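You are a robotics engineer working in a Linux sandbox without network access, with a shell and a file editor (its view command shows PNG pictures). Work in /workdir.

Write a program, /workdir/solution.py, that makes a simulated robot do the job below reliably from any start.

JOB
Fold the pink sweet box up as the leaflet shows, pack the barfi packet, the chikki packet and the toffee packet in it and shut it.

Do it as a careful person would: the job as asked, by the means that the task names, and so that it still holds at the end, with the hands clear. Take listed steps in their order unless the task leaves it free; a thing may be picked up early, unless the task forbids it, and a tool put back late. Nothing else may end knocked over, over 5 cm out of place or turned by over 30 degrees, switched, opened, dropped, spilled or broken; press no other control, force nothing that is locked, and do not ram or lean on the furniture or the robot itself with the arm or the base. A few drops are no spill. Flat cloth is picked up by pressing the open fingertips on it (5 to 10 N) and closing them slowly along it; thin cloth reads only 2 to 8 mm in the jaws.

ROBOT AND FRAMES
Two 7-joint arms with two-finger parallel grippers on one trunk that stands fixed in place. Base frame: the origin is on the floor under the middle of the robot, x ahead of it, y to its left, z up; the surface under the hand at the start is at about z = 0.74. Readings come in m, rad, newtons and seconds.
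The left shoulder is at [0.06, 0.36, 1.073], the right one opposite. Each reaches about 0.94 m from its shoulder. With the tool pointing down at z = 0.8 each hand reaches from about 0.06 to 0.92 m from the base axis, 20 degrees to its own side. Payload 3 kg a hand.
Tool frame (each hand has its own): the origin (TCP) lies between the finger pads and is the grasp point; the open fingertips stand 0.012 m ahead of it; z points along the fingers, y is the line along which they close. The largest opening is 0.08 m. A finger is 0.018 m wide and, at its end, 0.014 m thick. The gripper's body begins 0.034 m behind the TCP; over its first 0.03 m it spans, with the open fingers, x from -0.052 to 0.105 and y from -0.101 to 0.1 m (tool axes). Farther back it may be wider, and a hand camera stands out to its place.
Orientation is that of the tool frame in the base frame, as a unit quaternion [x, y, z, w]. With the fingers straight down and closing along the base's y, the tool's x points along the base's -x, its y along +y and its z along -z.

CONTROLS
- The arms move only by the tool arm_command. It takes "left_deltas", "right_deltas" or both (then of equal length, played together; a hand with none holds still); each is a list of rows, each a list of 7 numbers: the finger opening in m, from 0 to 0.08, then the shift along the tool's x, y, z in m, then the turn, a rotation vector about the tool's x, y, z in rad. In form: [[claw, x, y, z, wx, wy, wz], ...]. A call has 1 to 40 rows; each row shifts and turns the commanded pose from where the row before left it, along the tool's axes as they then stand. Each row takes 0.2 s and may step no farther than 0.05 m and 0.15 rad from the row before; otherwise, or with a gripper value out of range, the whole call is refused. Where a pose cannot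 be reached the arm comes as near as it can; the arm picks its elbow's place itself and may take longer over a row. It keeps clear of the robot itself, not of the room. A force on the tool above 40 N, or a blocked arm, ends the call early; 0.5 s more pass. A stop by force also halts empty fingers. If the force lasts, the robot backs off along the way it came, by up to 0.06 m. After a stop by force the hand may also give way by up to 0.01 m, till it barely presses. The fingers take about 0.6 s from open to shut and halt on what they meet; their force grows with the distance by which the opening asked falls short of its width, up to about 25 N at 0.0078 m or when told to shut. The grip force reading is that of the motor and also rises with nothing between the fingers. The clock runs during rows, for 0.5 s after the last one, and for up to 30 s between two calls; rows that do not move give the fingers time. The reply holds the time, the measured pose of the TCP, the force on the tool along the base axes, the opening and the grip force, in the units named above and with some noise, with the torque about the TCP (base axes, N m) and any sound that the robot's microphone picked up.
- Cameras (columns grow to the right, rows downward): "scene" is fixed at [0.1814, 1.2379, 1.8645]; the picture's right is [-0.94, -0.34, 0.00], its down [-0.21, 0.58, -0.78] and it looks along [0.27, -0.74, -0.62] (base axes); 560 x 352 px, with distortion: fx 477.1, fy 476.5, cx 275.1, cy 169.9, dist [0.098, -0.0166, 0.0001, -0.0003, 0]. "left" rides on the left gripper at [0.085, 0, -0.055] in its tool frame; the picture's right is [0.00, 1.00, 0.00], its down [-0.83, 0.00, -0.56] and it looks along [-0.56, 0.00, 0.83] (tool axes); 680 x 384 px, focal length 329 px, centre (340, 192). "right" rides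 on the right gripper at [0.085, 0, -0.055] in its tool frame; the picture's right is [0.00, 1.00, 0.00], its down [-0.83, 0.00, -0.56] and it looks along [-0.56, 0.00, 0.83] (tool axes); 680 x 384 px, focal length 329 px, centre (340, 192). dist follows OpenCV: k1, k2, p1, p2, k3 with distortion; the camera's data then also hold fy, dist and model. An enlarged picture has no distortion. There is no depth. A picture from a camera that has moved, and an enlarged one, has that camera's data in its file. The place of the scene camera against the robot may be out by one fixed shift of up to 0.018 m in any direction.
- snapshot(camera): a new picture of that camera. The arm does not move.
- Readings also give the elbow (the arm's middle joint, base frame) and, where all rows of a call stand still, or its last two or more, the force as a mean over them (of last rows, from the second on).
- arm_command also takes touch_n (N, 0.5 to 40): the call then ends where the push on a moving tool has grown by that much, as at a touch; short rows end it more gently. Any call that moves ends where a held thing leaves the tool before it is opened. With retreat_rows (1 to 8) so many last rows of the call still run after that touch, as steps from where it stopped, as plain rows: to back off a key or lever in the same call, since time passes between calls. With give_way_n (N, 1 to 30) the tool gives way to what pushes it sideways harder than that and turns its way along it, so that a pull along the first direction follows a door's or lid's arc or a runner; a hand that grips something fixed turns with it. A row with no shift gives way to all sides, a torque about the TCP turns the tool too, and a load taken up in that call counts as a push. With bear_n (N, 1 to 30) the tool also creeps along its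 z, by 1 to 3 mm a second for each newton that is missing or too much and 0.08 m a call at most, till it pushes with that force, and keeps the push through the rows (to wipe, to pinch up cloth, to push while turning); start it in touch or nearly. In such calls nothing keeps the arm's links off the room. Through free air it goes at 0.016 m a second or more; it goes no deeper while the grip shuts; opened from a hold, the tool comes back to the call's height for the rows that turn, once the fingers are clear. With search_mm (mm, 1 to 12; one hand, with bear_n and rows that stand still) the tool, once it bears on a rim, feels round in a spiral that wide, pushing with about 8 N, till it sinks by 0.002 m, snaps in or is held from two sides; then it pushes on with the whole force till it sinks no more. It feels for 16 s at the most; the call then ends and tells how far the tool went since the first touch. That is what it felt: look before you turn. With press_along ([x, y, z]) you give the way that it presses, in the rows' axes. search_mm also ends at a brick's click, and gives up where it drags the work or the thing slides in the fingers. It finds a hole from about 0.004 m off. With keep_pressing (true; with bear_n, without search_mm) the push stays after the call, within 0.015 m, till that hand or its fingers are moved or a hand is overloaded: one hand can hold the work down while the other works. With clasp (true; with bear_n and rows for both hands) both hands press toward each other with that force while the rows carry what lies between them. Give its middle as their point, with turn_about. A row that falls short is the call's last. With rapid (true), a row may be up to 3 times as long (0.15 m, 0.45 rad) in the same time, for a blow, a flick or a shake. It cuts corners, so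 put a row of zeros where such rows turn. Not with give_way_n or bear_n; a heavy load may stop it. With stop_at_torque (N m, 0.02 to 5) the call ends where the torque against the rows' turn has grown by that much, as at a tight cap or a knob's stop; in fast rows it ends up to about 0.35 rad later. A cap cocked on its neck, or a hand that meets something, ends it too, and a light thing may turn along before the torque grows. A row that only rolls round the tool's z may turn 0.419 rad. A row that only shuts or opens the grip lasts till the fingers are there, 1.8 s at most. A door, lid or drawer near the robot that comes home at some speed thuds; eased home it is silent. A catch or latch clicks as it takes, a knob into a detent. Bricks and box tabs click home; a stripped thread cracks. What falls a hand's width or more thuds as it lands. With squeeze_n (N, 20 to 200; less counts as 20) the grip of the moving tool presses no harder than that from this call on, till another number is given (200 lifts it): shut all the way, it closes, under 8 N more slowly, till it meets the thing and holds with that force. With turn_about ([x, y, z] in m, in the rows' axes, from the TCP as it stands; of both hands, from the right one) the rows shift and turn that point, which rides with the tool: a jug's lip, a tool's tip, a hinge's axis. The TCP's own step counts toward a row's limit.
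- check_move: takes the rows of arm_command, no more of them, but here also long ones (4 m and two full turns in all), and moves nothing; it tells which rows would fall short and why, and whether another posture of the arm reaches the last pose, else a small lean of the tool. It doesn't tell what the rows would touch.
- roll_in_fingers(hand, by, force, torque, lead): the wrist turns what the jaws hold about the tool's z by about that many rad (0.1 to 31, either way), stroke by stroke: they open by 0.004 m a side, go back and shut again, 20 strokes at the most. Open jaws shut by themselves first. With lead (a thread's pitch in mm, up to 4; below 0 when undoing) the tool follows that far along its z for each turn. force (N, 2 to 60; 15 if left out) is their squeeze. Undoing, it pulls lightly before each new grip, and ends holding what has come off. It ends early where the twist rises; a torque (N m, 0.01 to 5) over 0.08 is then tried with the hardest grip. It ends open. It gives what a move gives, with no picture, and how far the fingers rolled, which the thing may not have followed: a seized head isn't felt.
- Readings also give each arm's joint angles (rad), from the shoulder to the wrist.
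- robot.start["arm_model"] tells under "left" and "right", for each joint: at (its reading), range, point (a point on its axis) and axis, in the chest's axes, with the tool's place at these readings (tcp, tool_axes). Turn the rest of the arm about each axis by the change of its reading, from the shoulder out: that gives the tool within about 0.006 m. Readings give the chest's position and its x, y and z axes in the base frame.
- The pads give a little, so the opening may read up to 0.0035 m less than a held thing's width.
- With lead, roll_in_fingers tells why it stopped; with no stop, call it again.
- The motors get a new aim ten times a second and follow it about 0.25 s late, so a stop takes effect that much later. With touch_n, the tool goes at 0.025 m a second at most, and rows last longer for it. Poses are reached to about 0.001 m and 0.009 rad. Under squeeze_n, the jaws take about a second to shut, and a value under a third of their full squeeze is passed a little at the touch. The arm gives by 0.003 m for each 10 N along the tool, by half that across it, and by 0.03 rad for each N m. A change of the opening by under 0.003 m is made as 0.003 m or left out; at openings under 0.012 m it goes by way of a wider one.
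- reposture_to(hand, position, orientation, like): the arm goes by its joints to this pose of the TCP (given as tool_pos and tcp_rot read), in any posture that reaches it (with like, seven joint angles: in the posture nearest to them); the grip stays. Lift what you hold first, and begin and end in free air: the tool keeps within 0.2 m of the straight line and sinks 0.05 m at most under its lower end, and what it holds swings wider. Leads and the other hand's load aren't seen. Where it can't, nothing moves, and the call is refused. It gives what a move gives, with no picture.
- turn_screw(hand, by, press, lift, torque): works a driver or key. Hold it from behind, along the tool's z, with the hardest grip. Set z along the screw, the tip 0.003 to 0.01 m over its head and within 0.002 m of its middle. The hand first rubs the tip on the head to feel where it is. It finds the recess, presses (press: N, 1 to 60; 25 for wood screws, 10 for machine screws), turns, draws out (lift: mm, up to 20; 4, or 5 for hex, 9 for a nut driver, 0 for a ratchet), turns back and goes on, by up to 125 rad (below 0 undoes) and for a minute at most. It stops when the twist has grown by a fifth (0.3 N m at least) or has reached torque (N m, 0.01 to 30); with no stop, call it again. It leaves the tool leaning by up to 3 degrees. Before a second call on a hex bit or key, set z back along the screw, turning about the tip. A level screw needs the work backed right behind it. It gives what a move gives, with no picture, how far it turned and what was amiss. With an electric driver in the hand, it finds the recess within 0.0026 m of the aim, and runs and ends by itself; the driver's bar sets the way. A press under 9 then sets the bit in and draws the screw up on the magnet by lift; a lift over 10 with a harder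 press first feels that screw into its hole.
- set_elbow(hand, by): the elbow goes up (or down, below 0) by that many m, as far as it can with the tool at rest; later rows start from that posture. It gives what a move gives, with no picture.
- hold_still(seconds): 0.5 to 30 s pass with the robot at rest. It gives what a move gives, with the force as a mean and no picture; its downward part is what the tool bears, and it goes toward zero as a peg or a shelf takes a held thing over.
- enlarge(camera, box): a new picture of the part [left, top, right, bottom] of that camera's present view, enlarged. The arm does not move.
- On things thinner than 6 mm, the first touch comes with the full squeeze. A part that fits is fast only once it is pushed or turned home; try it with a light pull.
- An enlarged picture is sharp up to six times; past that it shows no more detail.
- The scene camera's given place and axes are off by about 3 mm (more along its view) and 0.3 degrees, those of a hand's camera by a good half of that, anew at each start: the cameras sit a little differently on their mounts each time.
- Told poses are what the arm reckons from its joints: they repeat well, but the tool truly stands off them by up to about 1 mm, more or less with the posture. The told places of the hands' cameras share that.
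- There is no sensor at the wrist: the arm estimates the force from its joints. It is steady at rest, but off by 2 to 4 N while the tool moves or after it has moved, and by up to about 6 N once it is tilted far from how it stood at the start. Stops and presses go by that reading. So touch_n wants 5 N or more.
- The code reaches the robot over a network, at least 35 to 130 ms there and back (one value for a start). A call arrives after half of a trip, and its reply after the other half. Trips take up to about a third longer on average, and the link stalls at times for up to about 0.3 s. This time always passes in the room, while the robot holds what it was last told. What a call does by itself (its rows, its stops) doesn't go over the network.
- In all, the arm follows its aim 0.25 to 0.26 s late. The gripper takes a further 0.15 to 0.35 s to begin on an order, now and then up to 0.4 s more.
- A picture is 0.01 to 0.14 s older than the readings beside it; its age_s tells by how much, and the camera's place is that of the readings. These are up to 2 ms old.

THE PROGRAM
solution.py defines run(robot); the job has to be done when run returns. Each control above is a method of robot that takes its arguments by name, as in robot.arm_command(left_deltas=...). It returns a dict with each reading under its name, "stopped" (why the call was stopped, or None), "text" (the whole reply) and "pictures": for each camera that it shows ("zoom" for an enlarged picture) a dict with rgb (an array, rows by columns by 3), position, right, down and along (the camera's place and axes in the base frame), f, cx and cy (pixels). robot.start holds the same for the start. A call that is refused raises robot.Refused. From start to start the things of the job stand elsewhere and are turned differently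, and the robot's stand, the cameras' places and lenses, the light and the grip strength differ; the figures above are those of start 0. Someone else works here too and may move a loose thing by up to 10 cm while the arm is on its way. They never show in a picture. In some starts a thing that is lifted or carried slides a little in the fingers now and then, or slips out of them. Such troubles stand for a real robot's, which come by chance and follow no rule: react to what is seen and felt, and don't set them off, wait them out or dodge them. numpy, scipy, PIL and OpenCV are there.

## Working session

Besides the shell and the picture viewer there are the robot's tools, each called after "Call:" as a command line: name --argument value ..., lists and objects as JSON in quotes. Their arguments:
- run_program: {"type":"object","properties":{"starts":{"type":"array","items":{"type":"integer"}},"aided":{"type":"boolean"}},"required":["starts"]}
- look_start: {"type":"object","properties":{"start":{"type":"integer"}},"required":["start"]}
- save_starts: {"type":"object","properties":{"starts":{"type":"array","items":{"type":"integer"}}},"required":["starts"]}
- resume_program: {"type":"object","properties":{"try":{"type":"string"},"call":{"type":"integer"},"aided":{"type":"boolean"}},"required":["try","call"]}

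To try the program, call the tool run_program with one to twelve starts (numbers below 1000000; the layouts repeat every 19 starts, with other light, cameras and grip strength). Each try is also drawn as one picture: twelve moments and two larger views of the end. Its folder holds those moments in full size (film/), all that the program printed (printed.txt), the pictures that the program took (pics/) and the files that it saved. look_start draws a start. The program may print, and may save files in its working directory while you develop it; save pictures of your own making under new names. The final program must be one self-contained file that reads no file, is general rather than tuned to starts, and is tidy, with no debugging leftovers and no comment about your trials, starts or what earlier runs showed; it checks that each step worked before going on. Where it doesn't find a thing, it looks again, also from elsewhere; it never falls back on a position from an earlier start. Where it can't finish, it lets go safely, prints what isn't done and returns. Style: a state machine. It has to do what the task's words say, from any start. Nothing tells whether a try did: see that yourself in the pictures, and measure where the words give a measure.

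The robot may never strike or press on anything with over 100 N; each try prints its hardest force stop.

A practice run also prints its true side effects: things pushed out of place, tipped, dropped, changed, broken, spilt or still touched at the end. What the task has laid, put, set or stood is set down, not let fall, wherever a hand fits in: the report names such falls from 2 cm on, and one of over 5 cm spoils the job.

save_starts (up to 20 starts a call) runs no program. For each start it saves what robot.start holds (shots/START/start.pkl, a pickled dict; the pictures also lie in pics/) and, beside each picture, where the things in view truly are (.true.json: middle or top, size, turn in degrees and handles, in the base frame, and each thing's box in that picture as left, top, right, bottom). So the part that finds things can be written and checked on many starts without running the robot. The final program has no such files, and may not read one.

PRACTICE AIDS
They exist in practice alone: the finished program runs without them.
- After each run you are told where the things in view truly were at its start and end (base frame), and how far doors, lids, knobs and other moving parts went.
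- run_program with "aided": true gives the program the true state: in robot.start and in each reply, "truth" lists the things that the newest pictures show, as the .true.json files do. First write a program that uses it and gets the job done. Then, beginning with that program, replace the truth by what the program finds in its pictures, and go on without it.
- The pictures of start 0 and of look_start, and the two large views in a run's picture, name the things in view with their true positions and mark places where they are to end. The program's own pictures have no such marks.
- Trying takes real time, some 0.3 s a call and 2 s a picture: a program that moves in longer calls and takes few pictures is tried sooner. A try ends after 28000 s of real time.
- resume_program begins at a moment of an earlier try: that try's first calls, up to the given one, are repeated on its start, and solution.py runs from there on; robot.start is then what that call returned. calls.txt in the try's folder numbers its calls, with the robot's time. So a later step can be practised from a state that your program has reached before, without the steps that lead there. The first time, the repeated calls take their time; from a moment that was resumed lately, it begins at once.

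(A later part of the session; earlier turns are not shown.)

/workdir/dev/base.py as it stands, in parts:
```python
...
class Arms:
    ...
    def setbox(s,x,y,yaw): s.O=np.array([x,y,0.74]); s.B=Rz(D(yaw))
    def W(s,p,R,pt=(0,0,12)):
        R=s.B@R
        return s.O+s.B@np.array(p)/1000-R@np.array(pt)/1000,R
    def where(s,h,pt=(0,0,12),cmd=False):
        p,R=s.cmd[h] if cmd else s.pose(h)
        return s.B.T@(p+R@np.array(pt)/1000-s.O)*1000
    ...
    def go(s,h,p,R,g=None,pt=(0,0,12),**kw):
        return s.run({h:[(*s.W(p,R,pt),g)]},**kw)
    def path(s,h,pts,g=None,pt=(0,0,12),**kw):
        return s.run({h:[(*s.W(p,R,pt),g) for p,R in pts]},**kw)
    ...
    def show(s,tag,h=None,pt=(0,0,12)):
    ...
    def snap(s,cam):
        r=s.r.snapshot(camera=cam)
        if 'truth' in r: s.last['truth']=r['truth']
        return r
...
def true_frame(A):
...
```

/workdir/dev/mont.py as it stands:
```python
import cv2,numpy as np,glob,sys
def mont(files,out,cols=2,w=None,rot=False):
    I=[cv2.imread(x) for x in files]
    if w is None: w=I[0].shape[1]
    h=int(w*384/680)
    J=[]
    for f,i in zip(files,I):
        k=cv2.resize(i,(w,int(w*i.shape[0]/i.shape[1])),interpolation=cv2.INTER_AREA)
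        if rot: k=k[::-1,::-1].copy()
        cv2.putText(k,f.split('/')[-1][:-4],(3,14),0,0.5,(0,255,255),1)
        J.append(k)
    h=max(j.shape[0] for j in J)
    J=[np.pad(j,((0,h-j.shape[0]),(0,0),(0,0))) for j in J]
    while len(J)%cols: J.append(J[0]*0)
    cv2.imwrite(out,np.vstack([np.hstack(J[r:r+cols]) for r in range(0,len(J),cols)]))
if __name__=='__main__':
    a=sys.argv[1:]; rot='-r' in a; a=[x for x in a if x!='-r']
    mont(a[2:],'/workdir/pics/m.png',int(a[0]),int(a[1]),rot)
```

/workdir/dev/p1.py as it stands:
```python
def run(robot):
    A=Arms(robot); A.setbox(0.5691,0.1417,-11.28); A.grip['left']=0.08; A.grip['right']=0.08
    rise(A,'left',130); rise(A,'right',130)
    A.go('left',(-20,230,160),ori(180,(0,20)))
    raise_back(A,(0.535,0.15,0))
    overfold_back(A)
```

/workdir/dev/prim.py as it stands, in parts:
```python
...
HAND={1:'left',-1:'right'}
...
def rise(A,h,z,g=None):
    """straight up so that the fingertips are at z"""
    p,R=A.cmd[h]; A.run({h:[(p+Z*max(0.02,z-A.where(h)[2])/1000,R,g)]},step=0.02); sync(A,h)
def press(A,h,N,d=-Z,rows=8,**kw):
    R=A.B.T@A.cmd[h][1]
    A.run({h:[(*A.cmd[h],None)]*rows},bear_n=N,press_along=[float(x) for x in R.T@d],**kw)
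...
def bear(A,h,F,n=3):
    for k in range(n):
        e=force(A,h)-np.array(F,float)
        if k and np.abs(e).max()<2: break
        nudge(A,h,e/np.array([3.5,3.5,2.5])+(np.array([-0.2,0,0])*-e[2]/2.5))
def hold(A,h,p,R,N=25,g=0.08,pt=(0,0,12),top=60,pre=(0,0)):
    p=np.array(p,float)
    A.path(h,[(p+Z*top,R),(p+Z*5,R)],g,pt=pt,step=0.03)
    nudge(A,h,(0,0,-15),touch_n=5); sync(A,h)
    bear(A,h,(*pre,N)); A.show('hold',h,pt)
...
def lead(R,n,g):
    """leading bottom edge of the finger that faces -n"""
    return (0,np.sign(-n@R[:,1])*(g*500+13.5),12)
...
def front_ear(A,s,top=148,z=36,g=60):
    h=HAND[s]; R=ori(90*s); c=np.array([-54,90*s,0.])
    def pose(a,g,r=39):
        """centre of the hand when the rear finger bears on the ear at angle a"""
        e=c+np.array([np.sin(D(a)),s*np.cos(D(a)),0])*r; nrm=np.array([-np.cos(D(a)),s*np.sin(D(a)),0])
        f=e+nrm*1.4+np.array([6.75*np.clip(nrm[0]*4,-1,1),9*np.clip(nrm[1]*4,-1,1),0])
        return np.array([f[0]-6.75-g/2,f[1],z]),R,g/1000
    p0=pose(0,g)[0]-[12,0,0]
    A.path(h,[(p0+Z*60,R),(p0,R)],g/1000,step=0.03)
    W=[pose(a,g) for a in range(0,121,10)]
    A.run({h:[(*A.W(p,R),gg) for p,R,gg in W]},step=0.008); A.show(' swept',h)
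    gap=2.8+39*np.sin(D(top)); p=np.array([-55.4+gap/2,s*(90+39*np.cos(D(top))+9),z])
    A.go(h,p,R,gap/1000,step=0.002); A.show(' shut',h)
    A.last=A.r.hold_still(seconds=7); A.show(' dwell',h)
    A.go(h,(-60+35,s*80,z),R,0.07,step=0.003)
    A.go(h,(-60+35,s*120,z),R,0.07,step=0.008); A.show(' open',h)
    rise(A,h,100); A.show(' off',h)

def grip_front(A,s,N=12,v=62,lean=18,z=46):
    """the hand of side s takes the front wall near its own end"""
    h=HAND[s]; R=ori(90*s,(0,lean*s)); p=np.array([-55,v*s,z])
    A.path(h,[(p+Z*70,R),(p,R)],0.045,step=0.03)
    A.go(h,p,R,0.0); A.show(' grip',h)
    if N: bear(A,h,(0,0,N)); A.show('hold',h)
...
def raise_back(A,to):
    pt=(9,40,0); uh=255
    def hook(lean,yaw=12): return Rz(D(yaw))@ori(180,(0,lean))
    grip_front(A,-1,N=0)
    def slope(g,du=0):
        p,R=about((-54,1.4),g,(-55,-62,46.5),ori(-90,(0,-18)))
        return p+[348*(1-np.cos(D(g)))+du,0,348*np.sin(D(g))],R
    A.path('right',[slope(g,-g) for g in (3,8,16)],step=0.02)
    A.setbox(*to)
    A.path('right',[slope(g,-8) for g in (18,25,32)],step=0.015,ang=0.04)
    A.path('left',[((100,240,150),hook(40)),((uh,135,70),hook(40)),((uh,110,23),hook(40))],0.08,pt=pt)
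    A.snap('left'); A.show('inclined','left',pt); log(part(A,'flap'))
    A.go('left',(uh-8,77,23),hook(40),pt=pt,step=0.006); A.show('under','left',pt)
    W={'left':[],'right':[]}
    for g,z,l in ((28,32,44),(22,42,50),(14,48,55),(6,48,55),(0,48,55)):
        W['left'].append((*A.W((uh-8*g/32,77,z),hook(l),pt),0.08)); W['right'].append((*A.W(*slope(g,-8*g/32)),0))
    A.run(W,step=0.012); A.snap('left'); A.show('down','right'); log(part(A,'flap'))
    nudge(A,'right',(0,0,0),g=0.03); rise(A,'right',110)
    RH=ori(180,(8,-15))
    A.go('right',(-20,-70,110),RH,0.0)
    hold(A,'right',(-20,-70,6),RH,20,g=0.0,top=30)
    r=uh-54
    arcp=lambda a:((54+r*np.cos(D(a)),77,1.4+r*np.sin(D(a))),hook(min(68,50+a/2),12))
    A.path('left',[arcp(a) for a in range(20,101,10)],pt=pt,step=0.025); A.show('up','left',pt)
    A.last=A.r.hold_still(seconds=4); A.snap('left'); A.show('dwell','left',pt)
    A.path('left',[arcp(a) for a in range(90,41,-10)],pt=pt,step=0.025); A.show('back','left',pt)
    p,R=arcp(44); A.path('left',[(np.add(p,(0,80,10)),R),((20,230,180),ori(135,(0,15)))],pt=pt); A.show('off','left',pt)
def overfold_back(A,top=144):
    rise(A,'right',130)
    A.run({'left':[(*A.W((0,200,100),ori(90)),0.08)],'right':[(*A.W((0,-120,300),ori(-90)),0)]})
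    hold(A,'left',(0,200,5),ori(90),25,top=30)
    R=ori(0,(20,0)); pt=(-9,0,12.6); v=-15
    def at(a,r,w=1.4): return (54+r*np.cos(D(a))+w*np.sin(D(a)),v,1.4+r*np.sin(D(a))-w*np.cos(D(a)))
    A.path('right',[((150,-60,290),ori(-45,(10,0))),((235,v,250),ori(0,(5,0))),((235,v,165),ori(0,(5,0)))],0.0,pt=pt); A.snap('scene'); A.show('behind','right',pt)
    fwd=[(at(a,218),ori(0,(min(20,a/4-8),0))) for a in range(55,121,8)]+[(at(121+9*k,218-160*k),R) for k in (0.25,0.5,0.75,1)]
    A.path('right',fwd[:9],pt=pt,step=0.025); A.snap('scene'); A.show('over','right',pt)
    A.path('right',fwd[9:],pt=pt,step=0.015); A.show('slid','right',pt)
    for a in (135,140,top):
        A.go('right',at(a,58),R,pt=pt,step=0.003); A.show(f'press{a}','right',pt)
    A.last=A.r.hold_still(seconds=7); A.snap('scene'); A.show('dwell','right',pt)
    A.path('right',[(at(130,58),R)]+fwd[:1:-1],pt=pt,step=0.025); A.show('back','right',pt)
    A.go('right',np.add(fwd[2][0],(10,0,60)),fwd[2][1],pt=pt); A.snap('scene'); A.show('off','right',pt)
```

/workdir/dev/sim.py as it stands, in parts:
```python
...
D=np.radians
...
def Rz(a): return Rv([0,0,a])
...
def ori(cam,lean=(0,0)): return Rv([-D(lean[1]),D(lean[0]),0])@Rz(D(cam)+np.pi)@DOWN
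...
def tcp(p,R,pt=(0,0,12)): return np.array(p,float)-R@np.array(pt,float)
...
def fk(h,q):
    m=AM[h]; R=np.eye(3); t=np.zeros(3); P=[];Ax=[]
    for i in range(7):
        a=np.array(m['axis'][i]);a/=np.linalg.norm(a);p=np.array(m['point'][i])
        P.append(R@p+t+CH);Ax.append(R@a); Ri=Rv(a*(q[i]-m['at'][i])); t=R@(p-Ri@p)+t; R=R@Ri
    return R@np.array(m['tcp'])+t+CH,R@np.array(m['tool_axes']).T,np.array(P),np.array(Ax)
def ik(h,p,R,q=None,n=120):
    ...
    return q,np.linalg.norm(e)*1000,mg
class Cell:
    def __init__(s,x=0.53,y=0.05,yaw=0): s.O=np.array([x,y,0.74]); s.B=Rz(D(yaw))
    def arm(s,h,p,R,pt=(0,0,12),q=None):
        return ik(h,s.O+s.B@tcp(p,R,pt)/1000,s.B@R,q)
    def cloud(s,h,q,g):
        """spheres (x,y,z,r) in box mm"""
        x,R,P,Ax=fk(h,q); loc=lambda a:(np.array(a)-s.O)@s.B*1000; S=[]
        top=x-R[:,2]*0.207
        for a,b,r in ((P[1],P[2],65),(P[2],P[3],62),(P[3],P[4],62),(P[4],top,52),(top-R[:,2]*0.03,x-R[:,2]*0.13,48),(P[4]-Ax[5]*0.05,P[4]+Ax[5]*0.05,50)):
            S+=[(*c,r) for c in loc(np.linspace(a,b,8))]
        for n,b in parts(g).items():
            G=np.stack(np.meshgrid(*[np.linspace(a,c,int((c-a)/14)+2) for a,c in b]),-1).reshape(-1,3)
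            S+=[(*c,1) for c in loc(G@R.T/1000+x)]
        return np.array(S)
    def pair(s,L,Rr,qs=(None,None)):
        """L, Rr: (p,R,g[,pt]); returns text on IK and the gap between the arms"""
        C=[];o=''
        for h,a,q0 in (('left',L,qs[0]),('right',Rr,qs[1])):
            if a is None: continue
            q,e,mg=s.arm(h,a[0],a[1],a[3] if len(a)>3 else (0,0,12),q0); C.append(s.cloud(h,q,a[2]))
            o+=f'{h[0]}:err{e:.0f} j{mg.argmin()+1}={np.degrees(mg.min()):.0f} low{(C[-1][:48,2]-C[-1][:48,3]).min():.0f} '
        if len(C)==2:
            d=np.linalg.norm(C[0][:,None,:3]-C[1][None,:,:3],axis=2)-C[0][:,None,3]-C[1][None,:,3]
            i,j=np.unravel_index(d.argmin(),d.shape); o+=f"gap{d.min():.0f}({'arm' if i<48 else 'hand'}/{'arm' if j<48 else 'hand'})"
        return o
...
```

View /workdir/pics/m.png

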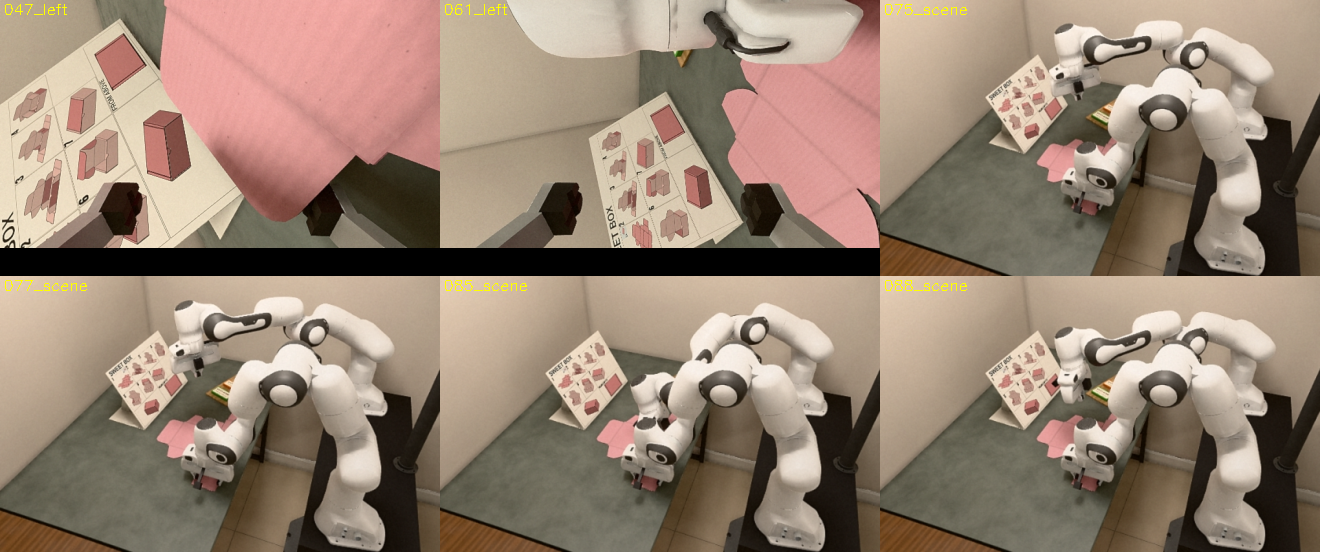

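```bash
cd /workdir; cat > dev/c1.py <<'E'
import sys; sys.path.insert(0,'dev')
from sim import *
print(np.round(AM['left']['range'],2).T)
def st(c,h,p,R,pt,q7=None):
    q0=np.array(AM[h]['at']); 
    if q7 is not None: q0[6]=q7
    q,e,mg=c.arm(h,p,R,pt,q0); x,Rx,P,Ax=fk(h,q); print(h,np.round(q,2),round(e),round(np.linalg.norm(P[5]-P[1])*1000))
c=Cell(0.535,0.15,0)
for q7 in (-2,2):
    st(c,'right',(133,-64,289.6),ori(-50,(10,0)),(-9,0,12.6),q7)
    st(c,'right',(98.3,-16.2,214.4),ori(0,(11,0)),(-9,0,12.6),q7)
st(Cell(0.5691,0.1417,-11.28),'left',(236,132,82),ori(180,(0,45)),(9,40,0))
for q7 in (-2,2):
  st(c,'left',(235,15,250),ori(0,(5,0)),(-9,0,12.6),q7)
  st(c,'left',(235,15,165),ori(0,(5,0)),(-9,0,12.6),q7)
st(c,'left',(255,77,70),Rz(D(12))@ori(180,(0,80)),(9,40,0))
E
python dev/c1.py
```

```text
[[-2.86 -1.73 -2.86  0.1  -2.86 -0.58 -3.65]
 [ 2.86  1.73  2.86  3.04  2.86  3.12  2.08]]
right [ 0.55  1.03  0.13  0.52 -0.01  1.73 -1.64] 3 719
right [ 0.54  1.09  0.35  0.63 -0.18  1.59 -2.4 ] 0 717
right [ 0.91  1.24 -1.35  0.53  1.28  1.91  2.08] 702 719
right [ 1.03  1.34 -1.36  0.61  1.34  1.82  2.08] 452 718
left [-0.05  1.29  0.23  0.68  0.56  1.37 -0.33] 0 715
left [-0.14  0.92  0.73  1.02 -0.53  1.47 -2.67] 0 693
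left [-0.15  0.98  0.68  1.13 -0.55  1.3  -2.65] 0 681
left [ 0.85  1.36 -1.62  0.96  1.41  1.82  2.08] 279 698
left [ 0.9   1.44 -1.53  1.07  1.42  1.68  2.08] 268 687
left [-0.35  1.08  0.43  1.35  1.23  1.13 -0.75] 0 651
```

```bash
cd /workdir; python - <<'E'
s=open('dev/sim.py').read()
s=s.replace("""o+=f'{h[0]}:err{e:.0f} j{mg.argmin()+1}""","""P=fk(h,q)[2]; o+=f'{h[0]}:err{e:.0f} s{np.linalg.norm(P[5]-P[1])*1000:.0f} j{mg.argmin()+1}""")
s=s.replace("""        return ik(h,s.O+s.B@tcp(p,R,pt)/1000,s.B@R,q)""","""        if q is None:
            q=np.array(AM[h]['at']); x=(s.B@R)[:,0]; az=np.degrees(np.arctan2(-x[1],-x[0])); lo=-235 if h=='left' else -100
            az=(az-lo)%360+lo; q[6]=np.clip(q[6]+D(az)*SG[h],*AM[h]['range'][6])
        return ik(h,s.O+s.B@tcp(p,R,pt)/1000,s.B@R,q)""")
s=s.replace("class Cell:","SG={h:np.sign(AM[h]['axis'][6][2]) for h in AM if h in('left','right')}\nclass Cell:")
open('dev/sim.py','w').write(s)
s=open('dev/prim.py').read()
s=s.replace("((28,32,44),(22,42,50),(14,48,55),(6,48,55),(0,48,55))","((28,34,46),(22,48,58),(14,60,70),(6,70,80),(0,70,80))")
s=s.replace("hook(min(68,50+a/2),12)","hook(max(70,85-a/4),12)").replace("for a in range(20,101,10)],pt=pt,step=0.025); A.show('up'","for a in range(25,106,10)],pt=pt,step=0.025); A.show('up'")
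s=s.replace("[arcp(a) for a in range(90,41,-10)]","[arcp(a) for a in range(95,51,-10)]")
s=s.replace("p,R=arcp(44); A.path('left',[(np.add(p,(0,80,10)),R),((20,230,180),ori(135,(0,15)))],pt=pt)","p,R=arcp(50); A.path('left',[(np.add(p,(0,90,10)),R),((130,230,270),ori(180,(0,20)))],pt=pt)")
i=s.index("def overfold_back")
t=s[i:]
t=t.replace("""    A.run({'left':[(*A.W((0,200,100),ori(90)),0.08)],'right':[(*A.W((0,-120,300),ori(-90)),0)]})
    hold(A,'left',(0,200,5),ori(90),25,top=30)""","""    A.run({'right':[(*A.W((0,-200,100),ori(-90)),0.08)],'left':[(*A.W((130,130,290),ori(90)),0)]})
    hold(A,'right',(0,-200,5),ori(-90),25,top=30)""")
head,tail=t.split("    R=ori(0,(20,0))")
tail=tail.replace("'right'","'left'").replace("v=-15","v=15").replace("[((150,-60,290),ori(-45,(10,0))),((235,v,250),ori(0,(5,0))),((235,v,165),ori(0,(5,0)))]","[((180,60,280),ori(30)),((215,v,250),ori(0)),((215,v,180),ori(0))]").replace("range(55,121,8)","range(57,122,8)")
open('dev/prim.py','w').write(s[:i]+head+"    R=ori(0,(20,0))"+tail)
E
cat dev/base.py dev/prim.py dev/p1.py > solution.py
```

```text
(no output)
```

Call:
resume_program --try "018_start0" --call 23 --aided true

```text
start 0: the program ran to its end; ended at 134 s after 45 calls; force stops 0; side effects: sweet box right inner is still touched; picture: runs/025_start0/film.png
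truly, at the start (base frame, m): pink sweet box middle [0.569, 0.142, 0.741], turned -101.0 degrees; barfi packet middle [0.665, -0.184, 0.758], turned 156.0 degrees; pink sweet box inside top [0.573, 0.141, 0.743], turned -101.0 degrees; chikki packet middle [0.631, -0.262, 0.758], turned 156.0 degrees; toffee packet middle [0.596, -0.34, 0.758], turned 156.0 degrees; pink sweet box back wall middle [0.657, 0.125, 0.741], turned to -0.0 degrees (shut 90.0, open 0.0); pink sweet box left back ear middle [0.677, 0.237, 0.741], turned to 0.0 degrees (shut 90.0, open 0.0); pink sweet box left outer wall middle [0.593, 0.269, 0.741], turned to -0.0 degrees (shut 90.0, open 0.0); pink sweet box lid middle [0.744, 0.109, 0.741], turned to -0.0 degrees (shut 90.0, open 0.0); pink sweet box left lid wing middle [0.763, 0.215, 0.741], turned to 0.0 degrees (shut 90.0, open 0.0); pink sweet box left wall top middle [0.6, 0.307, 0.741], turned to 0.0 degrees (shut 90.0, open 0.0); pink sweet box front wall middle [0.481, 0.158, 0.741], turned to 0.0 degrees (shut 90.0, open 0.0); pink sweet box right back ear middle [0.635, 0.014, 0.741], turned to 0.0 degrees (shut 90.0, open 0.0); pink sweet box left front ear middle [0.504, 0.27, 0.741], turned to -0.0 degrees (shut 90.0, open 0.0); pink sweet box left inner wall middle [0.607, 0.344, 0.741], turned to 0.0 degrees (shut 90.0, open 0.0); pink sweet box right outer wall middle [0.545, 0.015, 0.741], turned to -0.0 degrees (shut 90.0, open 0.0)
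truly, at the end (base frame, m): pink sweet box middle [0.524, 0.146, 0.742], turned -82.0 degrees; barfi packet middle [0.665, -0.184, 0.758], turned 156.0 degrees; pink sweet box inside top [0.528, 0.147, 0.743], turned -82.0 degrees; chikki packet middle [0.631, -0.262, 0.758], turned 156.0 degrees; pink sweet box right inner wall middle [0.554, -0.058, 0.741], turned to 0.2 degrees (shut 90.0, open 0.0); pink sweet box right wall top middle [0.548, -0.02, 0.741], turned to -0.2 degrees (shut 90.0, open 0.0); pink sweet box right outer wall middle [0.542, 0.018, 0.742], turned to -0.0 degrees (shut 90.0, open 0.0); pink sweet box right back ear middle [0.622, 0.045, 0.76], turned to 1.4 degrees (shut 90.0, open 0.0); pink sweet box tuck flap middle [0.75, 0.179, 0.854], turned to 1.3 degrees (shut 90.0, open 0.0); pink sweet box front wall middle [0.466, 0.138, 0.776], turned to 82.1 degrees (shut 90.0, open 0.0); pink sweet box right lid wing middle [0.696, 0.062, 0.806], turned to -4.6 degrees (shut 90.0, open 0.0); pink sweet box lid middle [0.68, 0.169, 0.808], turned to -0.2 degrees (shut 90.0, open 0.0); pink sweet box back wall middle [0.607, 0.158, 0.761], turned to 32.9 degrees (shut 90.0, open 0.0); sweets board middle [0.631, -0.262, 0.745], turned 156.0 degrees; pink sweet box left lid wing middle [0.664, 0.276, 0.808], turned to 0.0 degrees (shut 90.0, open 0.0); pink sweet box left back ear middle [0.589, 0.271, 0.76], turned to 0.0 degrees (shut 90.0, open 0.0)
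truly, parts that move: pink sweet box back wall turns from 90 (shut) to 0 (open) degrees: -0 at the start, -0 to 91.3 on the way, 32.9 at the end; pink sweet box left back ear turns from 90 (shut) to 0 (open) degrees: 0 at the start, 0 to 0 on the way, 0 at the end; pink sweet box left outer wall turns from 90 (shut) to 0 (open) degrees: -0 at the start, -0 to 0.1 on the way, 0 at the end; pink sweet box lid turns from 90 (shut) to 0 (open) degrees: -0 at the start, -0.2 to 12 on the way, -0.2 at the end; pink sweet box left lid wing turns from 90 (shut) to 0 (open) degrees: 0 at the start, 0 to 0 on the way, 0 at the end; pink sweet box left wall top turns from 90 (shut) to 0 (open) degrees: 0 at the start, 0 to 0 on the way, 0 at the end; pink sweet box front wall turns from 90 (shut) to 0 (open) degrees: 0 at the start, 0 to 99.7 on the way, 82.1 at the end; pink sweet box right back ear turns from 90 (shut) to 0 (open) degrees: 0 at the start, 0 to 1.4 on the way, 1.4 at the end
```

```bash
cd /workdir; d=$(ls -d runs/*|tail -1); echo $d; grep -v 'stopped in row' $d/log.txt|tail -n +4; tail -1 $d/calls.txt; python dev/mont.py 3 440 $(ls $d/pics/*left.png|tail -2) $(ls $d/pics/*scene.png|tail -4)
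```

```text
runs/025_start0
under t=62.7 l [247.8  76.6  21.8] F[-0.9  1.9 -1.1] g80.0 e[0 0 0] B=1.8 F=87.6 L=2.0 T=0.9 lfe=-1.0 box[ 36  -2 156] -1 34
down t=67.6 r [-54.8 -61.5  47. ] F[-0.1  1.   1.4] g3.0 e[0 0 0] B=2.4 F=99.7 L=2.0 T=0.9 lfe=-1.0 ro=0.5 box[-1 -1 11] 0 10
[254.  -1.  70.]
hold t=79.0 r [-18.4 -69.2   4.5] F[ 1.7  1.  17.1] g0.0 e[ 0 -1  0] B=12.6 F=82.5 L=9.0 T=1.5 lfe=-1.0 rbe=1.4 ro=0.7 box[ 1 -2  1] 0 0
  >> the right wrist leant on something, up to 5 N
up t=83.0 l [  4.6  77.  197.5] F[4.4 2.5 5. ] g79.0 e[0 0 0] B=91.3 F=82.1 L=12.0 T=2.7 lfe=-1.0 rbe=1.4 rw=-16.2 box[-10  -4   1] 8 0
dwell t=87.5 l [  4.6  77.2 197.4] F[3.8 2.3 5. ] g79.0 e[0 0 0] B=91.3 F=82.1 L=12.0 T=2.7 lfe=-1.0 rbe=1.4 rw=-16.1 box[-10  -4   1] 8 0
back t=90.2 l [171.   75.9 165.6] F[ 0.2  2.  -1. ] g80.0 e[0 0 0] B=49.6 F=82.1 L=1.4 T=1.6 lfe=-1.0 rbe=1.4 rw=-4.7 box[-10  -4   1] 8 0
off t=93.7 l [131.4 228.1 269.9] F[0.2 2.2 0.1] g80.0 e[0 0 0] B=44.8 F=82.1 L=0.8 T=1.4 lfe=-1.0 rbe=1.4 rw=-4.6 box[-10  -4   1] 8 0
hold t=105.2 r [   0.6 -199.3    1.4] F[-1.4 -1.3 24.7] g79.3 e[ 0 -1  0] B=44.5 F=82.1 L=0.8 T=1.4 lfe=-1.0 rbe=1.4 rw=-4.6 box[-11  -4   2] 8 0
behind t=109.1 l [215.8  15.  178.9] F[1.  2.4 0.5] g0.0 e[0 0 0] B=44.5 F=82.1 L=0.8 T=1.4 rbe=1.4 rw=-4.6 box[-11  -4   2] 8 0
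over t=114.1 l [-56.   14.4 190.3] F[1.6 0.7 0.9] g0.0 e[0 0 0] B=44.5 F=82.1 L=0.8 T=1.4 lfe=-1.0 rbe=1.4 rw=-4.6 box[-11  -4   2] 8 0
slid t=117.2 l [17.6 14.9 46.4] F[-0.2  1.1  0.9] g0.0 e[0 0 0] B=33.5 F=82.1 T=1.3 lfe=-1.0 rbe=1.4 rw=-4.6 box[-11  -4   2] 8 0
press135 t=118.1 l [14.5 15.5 43.2] F[0.1 0.4 1.4] g0.0 e[0 0 0] B=33.3 F=82.1 T=1.3 lfe=-1.0 rbe=1.4 rw=-4.6 box[-11  -4   2] 8 0
press140 t=119.1 l [11.1 14.7 40.3] F[2.7 0.4 0.4] g0.0 e[0 0 0] B=32.9 F=82.1 lfe=-1.0 rbe=1.4 rw=-4.6 box[-11  -4   2] 8 0
press144 t=120.0 l [ 8.8 15.3 36.8] F[ 1.   1.4 -0.5] g0.0 e[0 0 0] B=32.2 F=82.1 lfe=-1.0 rbe=1.4 rw=-4.6 box[-11  -4   2] 8 0
dwell t=127.6 l [ 8.8 15.3 36.8] F[ 1.2  1.2 -0.6] g0.0 e[0 0 0] B=32.2 F=82.1 lfe=-1.0 rbe=1.4 rw=-4.6 box[-11  -4   2] 8 0
back t=132.6 l [120.3  13.8 208.7] F[0.4 0.6 1.7] g0.0 e[0 1 0] B=32.9 F=82.1 T=1.3 lfe=-1.0 rbe=1.4 rw=-4.6 box[-11  -4   2] 8 0
off t=133.6 l [131.3  14.5 269.2] F[0.2 0.1 0.6] g0.0 e[0 1 0] B=32.9 F=82.1 T=1.3 rbe=1.4 rw=-4.6 box[-11  -4   2] 8 0
68 133.7 s snapshot
```

View /workdir/pics/m.png

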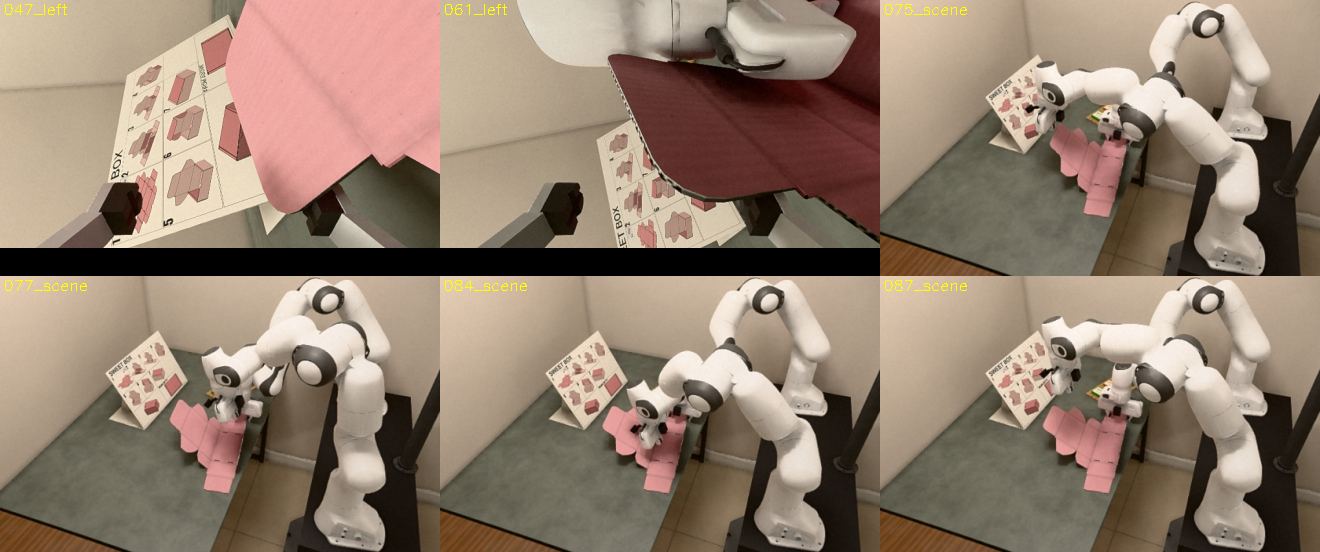

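```bash
cd /workdir; python - <<'E'
s=open('dev/prim.py').read()
s=s.replace("RH=ori(180,(8,-15))","RH=ori(180,(2,-15))").replace("(-20,-70,110),RH","(-26,-70,110),RH").replace("(-20,-70,6),RH","(-26,-70,6),RH")
s=s.replace("for a in range(25,106,10)]","for a in range(28,99,10)]").replace("range(95,51,-10)","range(88,41,-10)").replace("p,R=arcp(50)","p,R=arcp(43)")
s=s.replace("[((180,60,280),ori(30)),((215,v,250),ori(0)),((215,v,180),ori(0))]","[((190,60,250),ori(30)),((255,v,195),ori(0)),((255,v,128),ori(0))]").replace("range(57,122,8)","range(41,122,8)").replace("min(20,a/4-8)","np.clip(a/4-10,0,20)").replace("fwd[:9]","fwd[:11]").replace("fwd[9:]","fwd[11:]")
s=s.replace("fwd[:1:-1]","fwd[:3:-1]").replace("np.add(fwd[2][0],(10,0,60)),fwd[2][1]","np.add(fwd[4][0],(10,0,60)),fwd[4][1]")
open('dev/prim.py','w').write(s)
E
cat dev/base.py dev/prim.py dev/p1.py > solution.py
```

```text
(no output)
```

Call:
resume_program --try "018_start0" --call 23 --aided true

```text
start 0: the program ran to its end; ended at 131 s after 44 calls; force stops 0; side effects: sweet box right inner is still touched; picture: runs/026_start0/film.png
truly, at the start (base frame, m): pink sweet box middle [0.569, 0.142, 0.741], turned -101.0 degrees; barfi packet middle [0.665, -0.184, 0.758], turned 156.0 degrees; pink sweet box inside top [0.573, 0.141, 0.743], turned -101.0 degrees; chikki packet middle [0.631, -0.262, 0.758], turned 156.0 degrees; toffee packet middle [0.596, -0.34, 0.758], turned 156.0 degrees; pink sweet box back wall middle [0.657, 0.125, 0.741], turned to -0.0 degrees (shut 90.0, open 0.0); pink sweet box left back ear middle [0.677, 0.237, 0.741], turned to 0.0 degrees (shut 90.0, open 0.0); pink sweet box left outer wall middle [0.593, 0.269, 0.741],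 turned to -0.0 degrees (shut 90.0, open 0.0); pink sweet box lid middle [0.744, 0.109, 0.741], turned to -0.0 degrees (shut 90.0, open 0.0); pink sweet box left lid wing middle [0.763, 0.215, 0.741], turned to 0.0 degrees (shut 90.0, open 0.0); pink sweet box left wall top middle [0.6, 0.307, 0.741], turned to 0.0 degrees (shut 90.0, open 0.0); pink sweet box front wall middle [0.481, 0.158, 0.741], turned to 0.0 degrees (shut 90.0, open 0.0); pink sweet box right back ear middle [0.635, 0.014, 0.741], turned to 0.0 degrees (shut 90.0, open 0.0); pink sweet box left front ear middle [0.504, 0.27, 0.741], turned to -0.0 degrees (shut 90.0, open 0.0); pink sweet box left inner wall middle [0.607, 0.344, 0.741], turned to 0.0 degrees (shut 90.0, open 0.0); pink sweet box right outer wall middle [0.545, 0.015, 0.741], turned to -0.0 degrees (shut 90.0, open 0.0)
truly, at the end (base frame, m): pink sweet box middle [0.534, 0.147, 0.742], turned -90.0 degrees; barfi packet middle [0.665, -0.184, 0.758], turned 156.0 degrees; pink sweet box inside top [0.538, 0.147, 0.743], turned -90.0 degrees; chikki packet middle [0.631, -0.262, 0.758], turned 156.0 degrees; pink sweet box right inner wall middle [0.536, -0.059, 0.741], turned to 0.3 degrees (shut 90.0, open 0.0); pink sweet box right wall top middle [0.535, -0.021, 0.741], turned to -0.3 degrees (shut 90.0, open 0.0); pink sweet box right outer wall middle [0.535, 0.018, 0.742], turned to -0.0 degrees (shut 90.0, open 0.0); pink sweet box tuck flap middle [0.614, 0.147, 0.948], turned to 0.8 degrees (shut 90.0, open 0.0); pink sweet box right back ear middle [0.594, 0.033, 0.775], turned to -0.6 degrees (shut 90.0, open 0.0); pink sweet box right front ear middle [0.476, 0.033, 0.775], turned to -1.0 degrees (shut 90.0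, open 0.0); pink sweet box right lid wing middle [0.605, 0.039, 0.863], turned to 0.0 degrees (shut 90.0, open 0.0); pink sweet box lid middle [0.605, 0.147, 0.864], turned to 1.4 degrees (shut 90.0, open 0.0); pink sweet box left lid wing middle [0.604, 0.256, 0.863], turned to 0.0 degrees (shut 90.0, open 0.0); pink sweet box back wall middle [0.594, 0.147, 0.777], turned to 81.8 degrees (shut 90.0, open 0.0); pink sweet box front wall middle [0.476, 0.147, 0.776], turned to 82.5 degrees (shut 90.0, open 0.0); sweets board middle [0.631, -0.262, 0.745], turned 156.0 degrees
truly, parts that move: pink sweet box back wall turns from 90 (shut) to 0 (open) degrees: -0 at the start, -0 to 141.4 on the way, 81.8 at the end; pink sweet box left back ear turns from 90 (shut) to 0 (open) degrees: 0 at the start, -10.9 to 0 on the way, -0.6 at the end; pink sweet box left outer wall turns from 90 (shut) to 0 (open) degrees: -0 at the start, -0 to 0.2 on the way, 0.2 at the end; pink sweet box lid turns from 90 (shut) to 0 (open) degrees: -0 at the start, -0 to 8.9 on the way, 1.4 at the end; pink sweet box left lid wing turns from 90 (shut) to 0 (open) degrees: 0 at the start, 0 to 0 on the way, 0 at the end; pink sweet box left wall top turns from 90 (shut) to 0 (open) degrees: 0 at the start, 0 to 0.1 on the way, 0.1 at the end; pink sweet box front wall turns from 90 (shut) to 0 (open) degrees: 0 at the start, 0 to 99.7 on the way, 82.5 at the end; pink sweet box right back ear turns from 90 (shut) to 0 (open) degrees: 0 at the start, -10.9 to 0.3 on the way, -0.6 at the end
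```

```bash
cd /workdir; d=$(ls -d runs/*|tail -1); echo $d; grep -v 'stopped in row' $d/log.txt|tail -n +7; tail -1 $d/calls.txt; python dev/mont.py 3 440 $(ls $d/pics/*scene.png|tail -3)
```

```text
runs/026_start0
hold t=78.9 r [-24.  -69.6   4.5] F[ 0.4 -1.3 17.7] g0.0 e[0 0 0] B=12.6 F=82.5 L=8.9 T=1.5 lfe=-1.0 ro=0.7 box[ 2 -3  2] 0 0
up t=82.7 l [ 27.7  75.9 200.4] F[ 0.6  1.7 -0.3] g79.8 e[0 0 0] B=93.4 F=82.5 L=8.8 T=1.8 lfe=-1.0 ro=0.6 box[ 1 -3  1] 0 0
dwell t=87.2 l [ 27.8  75.7 200.3] F[ 0.6  2.  -0.5] g79.8 e[0 0 0] B=93.5 F=82.5 L=8.6 T=1.8 lfe=-1.0 ro=0.6 box[ 1 -3  1] 0 0
back t=89.9 l [190.1  76.1 149.3] F[-0.3  1.3 -1.5] g80.0 e[0 0 0] B=47.1 F=82.5 L=1.0 T=1.4 lfe=-1.0 ro=0.6 box[ 1 -3  1] 0 0
off t=92.8 l [131.4 228.7 269.9] F[ 1.1  1.4 -0.7] g80.0 e[0 0 0] B=46.1 F=82.5 L=0.9 T=1.4 lfe=-1.0 ro=0.6 box[ 1 -3  1] 0 0
hold t=102.8 r [   1.6 -199.5    3.1] F[-0.9 -1.9 24.8] g80.0 e[0 0 0] B=45.6 F=82.5 L=0.7 T=1.4 lfe=-1.0 box[ 0 -3  2] 0 0
behind t=106.6 l [255.9  15.7 126.3] F[0.  0.7 1.5] g0.0 e[0 0 0] B=45.6 F=82.5 L=0.7 T=1.4 box[ 0 -3  2] 0 0
over t=111.6 l [-56.   14.7 188.5] F[2.7 0.1 0.8] g0.0 e[0 0 0] B=116.1 F=82.5 L=6.6 T=1.4 lfe=-1.0 rfe=-1.0 box[ 0 -3  2] 0 0
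slid t=114.7 l [18.4 15.6 46. ] F[2.  0.3 4.3] g0.0 e[0 0 0] B=129.9 F=82.5 L=0.6 T=0.8 lfe=-1.0 rfe=-1.0 box[ 0 -3  2] 0 0
press135 t=115.6 l [15.2 15.5 43.1] F[4.3 0.7 3.6] g0.0 e[0 0 0] B=134.3 F=82.5 L=0.6 T=0.8 lfe=-1.0 rfe=-1.0 box[ 0 -3  2] 0 0
press140 t=116.6 l [12.8 15.4 41. ] F[ 4.4 -0.1  5.4] g0.0 e[0 0 0] B=137.3 F=82.5 L=0.6 T=0.8 lbe=-2.2 lfe=-1.0 rbe=-2.2 rfe=-1.0 box[ 0 -3  2] 0 0
press144 t=117.6 l [11.2 15.7 38.9] F[6.  2.2 9. ] g0.0 e[0 0 0] B=139.8 F=82.5 L=0.6 T=0.8 lbe=-5.8 lfe=-1.0 rbe=-5.8 rfe=-1.0 box[ 0 -3  1] 0 0
dwell t=125.1 l [10.  15.7 37.9] F[3.6 2.2 7.4] g0.0 e[1 0 0] B=141.4 F=82.5 L=0.6 T=0.8 lbe=-10.9 lfe=-1.0 rbe=-10.9 box[ 0 -3  1] 0 0
back t=130.2 l [120.1  14.5 207.3] F[-0.4  1.   1.3] g0.0 e[0 0 0] B=81.8 F=82.5 L=1.4 T=0.8 lbe=-0.6 lfe=-1.0 rbe=-0.6 box[-1 -3  2] 0 0
off t=131.3 l [130.4  15.  268. ] F[-0.7  1.  -0.5] g0.0 e[0 0 0] B=81.8 F=82.5 L=1.4 T=0.8 rbe=-0.6 rfe=-1.0 box[-1 -3  2] 0 0
67 131.3 s snapshot
```

View /workdir/pics/m.png

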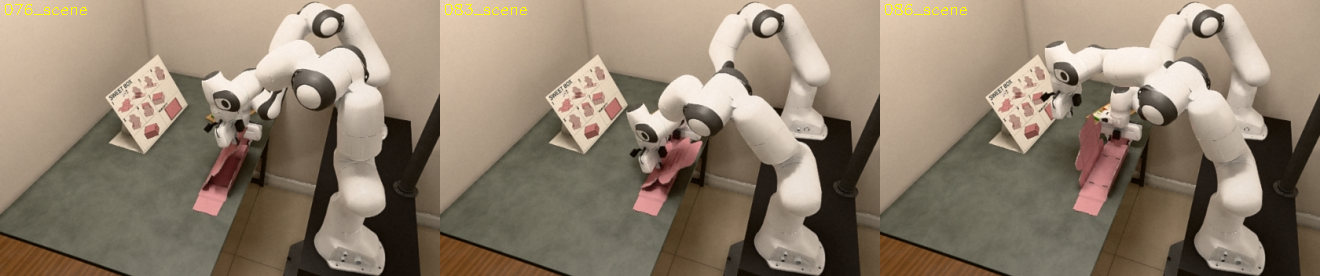

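```bash
cd /workdir; grep -n "" runs/026_start0/calls.txt | sed -n '58,67p' | cut -d: -f2; cat >> dev/prim.py <<'E'
def back_ear(A,s,top=148,N=5,ub=58):
    h=HAND[s]; n=np.array([0,s,0.]); pt=lead(ori(180),n,0.08); z=31
    R=lambda lam:ori(180,(-lam,0))
    A.path(h,[((20,175*s,100),R(15)),((ub-1,160*s,z),R(27))],0.08,pt=pt,step=0.03)
    A.go(h,(ub-1,144*s,z),R(27),pt=pt,step=0.005); A.snap(h)
    press(A,h,N,-n,rows=7); A.show(' in',h,pt)
    q=A.where(h,pt); Rc=A.B.T@A.cmd[h][1]
    A.path(h,[(q+[-49.5*np.sin(D(a)),-s*49.5*(1-np.cos(D(a))),0],R(27-a/6)) for a in range(5,36,5)],pt=pt,step=0.05,bear_n=N,press_along=[float(x) for x in Rc.T@-n]); A.show(' drag',h,pt)
    A.path(h,[((26,112*s,z),R(15)),((22,95*s,z),R(8))],pt=pt,step=0.006); A.show(' square',h,pt)
    e=37; W=[((ub+0.1*(a-90)-e*np.sin(D(a))-9+1.4*np.cos(D(a)),s*(90+e*np.cos(D(a))+1.4*np.sin(D(a))),z),R(8)) for a in np.r_[np.arange(110,top,10),top]]
    A.path(h,W,pt=pt,step=0.006); A.show(' over',h,pt)
    A.last=A.r.hold_still(seconds=7); A.snap(h); A.show(' dwell',h,pt)
    A.path(h,W[-2::-1]+[((16,105*s,z),R(8)),((0,125*s,100),R(8))],pt=pt,step=0.012); A.show(' off',h,pt)
def move_box(A,h,to):
    s=1 if h=='left' else -1
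    A.setbox(*to); A.go(h,(-55,62*s,47),ori(90*s,(0,18*s)),step=0.012,ang=0.04); bear(A,h,(0,0,12)); A.show('moved',h)
E
cat > dev/p1.py <<'E'
def run(robot):
    A=Arms(robot); A.setbox(0.535,0.15,0); A.grip['left']=0; A.grip['right']=0.08
    R=ori(0,(20,0)); pt=(-9,0,12.6); v=15
    def at(a,r,w=1.4): return (54+r*np.cos(D(a))+w*np.sin(D(a)),v,1.4+r*np.sin(D(a))-w*np.cos(D(a)))
    fwd=[(at(a,218),ori(0,(np.clip(a/4-10,0,20),0))) for a in range(41,122,8)]+[(at(121+9*k,218-160*k),R) for k in (0.25,0.5,0.75,1)]
    A.go('left',at(150,58),R,pt=pt,step=0.003); A.show('press','left',pt)
    A.last=A.r.hold_still(seconds=7); A.snap('scene'); A.show('dwell','left',pt)
    A.path('left',[(at(130,58),R)]+fwd[:3:-1],pt=pt,step=0.025); A.show('back','left',pt)
    A.path('left',[(np.add(fwd[4][0],(10,0,60)),fwd[4][1]),((60,200,290),ori(60)),((-80,220,150),ori(90))],pt=pt)
    rise(A,'right',130); A.go('right',(-55,-90,130),ori(-90,(0,-18))); A.snap('scene'); A.snap('left'); true_frame(A)
    grip_front(A,-1,N=0); move_box(A,'right',(0.585,0.15,0))
    front_ear(A,1); A.snap('left')
    back_ear(A,1); A.snap('left'); A.snap('scene'); A.show('end')
E
sed -i 's/A.go(h,(-60+35,s\*80,z),R,0.07,step=0.003)/A.go(h,(-60+25,s*80,z),R,0.055,step=0.003)/; s/A.go(h,(-60+35,s\*120,z),R,0.07,step=0.008)/A.go(h,(-60+25,s*120,z),R,0.07,step=0.008)/' dev/prim.py
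cat dev/base.py dev/prim.py dev/p1.py > solution.py
```

```text
58 111.7 s snapshot
59 114.7 s arm_command
60 115.6 s arm_command
61 116.6 s arm_command
62 117.6 s arm_command
63 125.1 s hold_still
64 125.2 s snapshot
65 130.2 s arm_command
66 131.3 s arm_command
67 131.3 s snapshot
```

Call:
resume_program --try "026_start0" --call 62 --aided true

```text
start 0: the program ran to its end; ended at 190 s after 35 calls; force stops 0; side effects: sweet box front is still touched; picture: runs/027_start0/film.png
truly, at the start (base frame, m): pink sweet box middle [0.569, 0.142, 0.741], turned -101.0 degrees; barfi packet middle [0.665, -0.184, 0.758], turned 156.0 degrees; pink sweet box inside top [0.573, 0.141, 0.743], turned -101.0 degrees; chikki packet middle [0.631, -0.262, 0.758], turned 156.0 degrees; toffee packet middle [0.596, -0.34, 0.758], turned 156.0 degrees; pink sweet box back wall middle [0.657, 0.125, 0.741], turned to -0.0 degrees (shut 90.0, open 0.0); pink sweet box left back ear middle [0.677, 0.237, 0.741], turned to 0.0 degrees (shut 90.0, open 0.0); pink sweet box left outer wall middle [0.593, 0.269, 0.741], turned to -0.0 degrees (shut 90.0, open 0.0); pink sweet box lid middle [0.744, 0.109, 0.741], turned to -0.0 degrees (shut 90.0, open 0.0); pink sweet box left lid wing middle [0.763, 0.215, 0.741], turned to 0.0 degrees (shut 90.0, open 0.0); pink sweet box left wall top middle [0.6, 0.307, 0.741], turned to 0.0 degrees (shut 90.0, open 0.0); pink sweet box front wall middle [0.481, 0.158, 0.741], turned to 0.0 degrees (shut 90.0, open 0.0); pink sweet box right back ear middle [0.635, 0.014, 0.741], turned to 0.0 degrees (shut 90.0, open 0.0); pink sweet box left front ear middle [0.504, 0.27, 0.741], turned to -0.0 degrees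 (shut 90.0, open 0.0); pink sweet box left inner wall middle [0.607, 0.344, 0.741], turned to 0.0 degrees (shut 90.0, open 0.0); pink sweet box right outer wall middle [0.545, 0.015, 0.741], turned to -0.0 degrees (shut 90.0, open 0.0)
truly, at the end (base frame, m): pink sweet box middle [0.585, 0.149, 0.741], turned -90.0 degrees; barfi packet middle [0.665, -0.184, 0.758], turned 156.0 degrees; pink sweet box inside top [0.589, 0.149, 0.743], turned -90.0 degrees; chikki packet middle [0.631, -0.262, 0.758], turned 156.0 degrees; pink sweet box right front ear middle [0.531, 0.035, 0.776], turned to -1.0 degrees (shut 90.0, open 0.0); pink sweet box front wall middle [0.53, 0.149, 0.777], turned to 89.6 degrees (shut 90.0, open 0.0); pink sweet box right outer wall middle [0.585, 0.02, 0.742], turned to 0.0 degrees (shut 90.0, open 0.0); pink sweet box left wall top middle [0.584, 0.317, 0.742], turned to 0.0 degrees (shut 90.0, open 0.0); pink sweet box left lid wing middle [0.67, 0.258, 0.86], turned to -0.5 degrees (shut 90.0, open 0.0); pink sweet box left inner wall middle [0.584, 0.355, 0.742], turned to 0.0 degrees (shut 90.0, open 0.0); pink sweet box left front ear middle [0.554, 0.239, 0.776], turned to 88.3 degrees (shut 90.0, open 0.0); pink sweet box left outer wall middle [0.584, 0.278, 0.741], turned to -0.0 degrees (shut 90.0, open 0.0); pink sweet box left back ear middle [0.652, 0.263, 0.773], turned to -12.1 degrees (shut 90.0, open 0.0); pink sweet box right back ear middle [0.653, 0.036, 0.773], turned to -12.1 degrees (shut 90.0, open 0.0); pink sweet box back wall middle [0.648, 0.149, 0.776], turned to 74.6 degrees (shut 90.0, open 0.0); pink sweet box lid middle [0.671, 0.149, 0.861], turned to 0.9 degrees (shut 90.0, open 0.0)
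truly, parts that move: pink sweet box back wall turns from 90 (shut) to 0 (open) degrees: -0 at the start, -0 to 148.4 on the way, 74.6 at the end; pink sweet box left back ear turns from 90 (shut) to 0 (open) degrees: 0 at the start, -28 to 0 on the way, -12.1 at the end; pink sweet box left outer wall turns from 90 (shut) to 0 (open) degrees: -0 at the start, -0 to 0.1 on the way, -0 at the end; pink sweet box lid turns from 90 (shut) to 0 (open) degrees: -0 at the start, -0 to 8.9 on the way, 0.9 at the end; pink sweet box left lid wing turns from 90 (shut) to 0 (open) degrees: 0 at the start, -0.5 to 0 on the way, -0.5 at the end; pink sweet box left wall top turns from 90 (shut) to 0 (open) degrees: 0 at the start, 0 to 0 on the way, 0 at the end; pink sweet box front wall turns from 90 (shut) to 0 (open) degrees: 0 at the start, 0 to 99.7 on the way, 89.6 at the end; pink sweet box right back ear turns from 90 (shut) to 0 (open) degrees: 0 at the start, -28 to 0.3 on the way, -12.1 at the end
```

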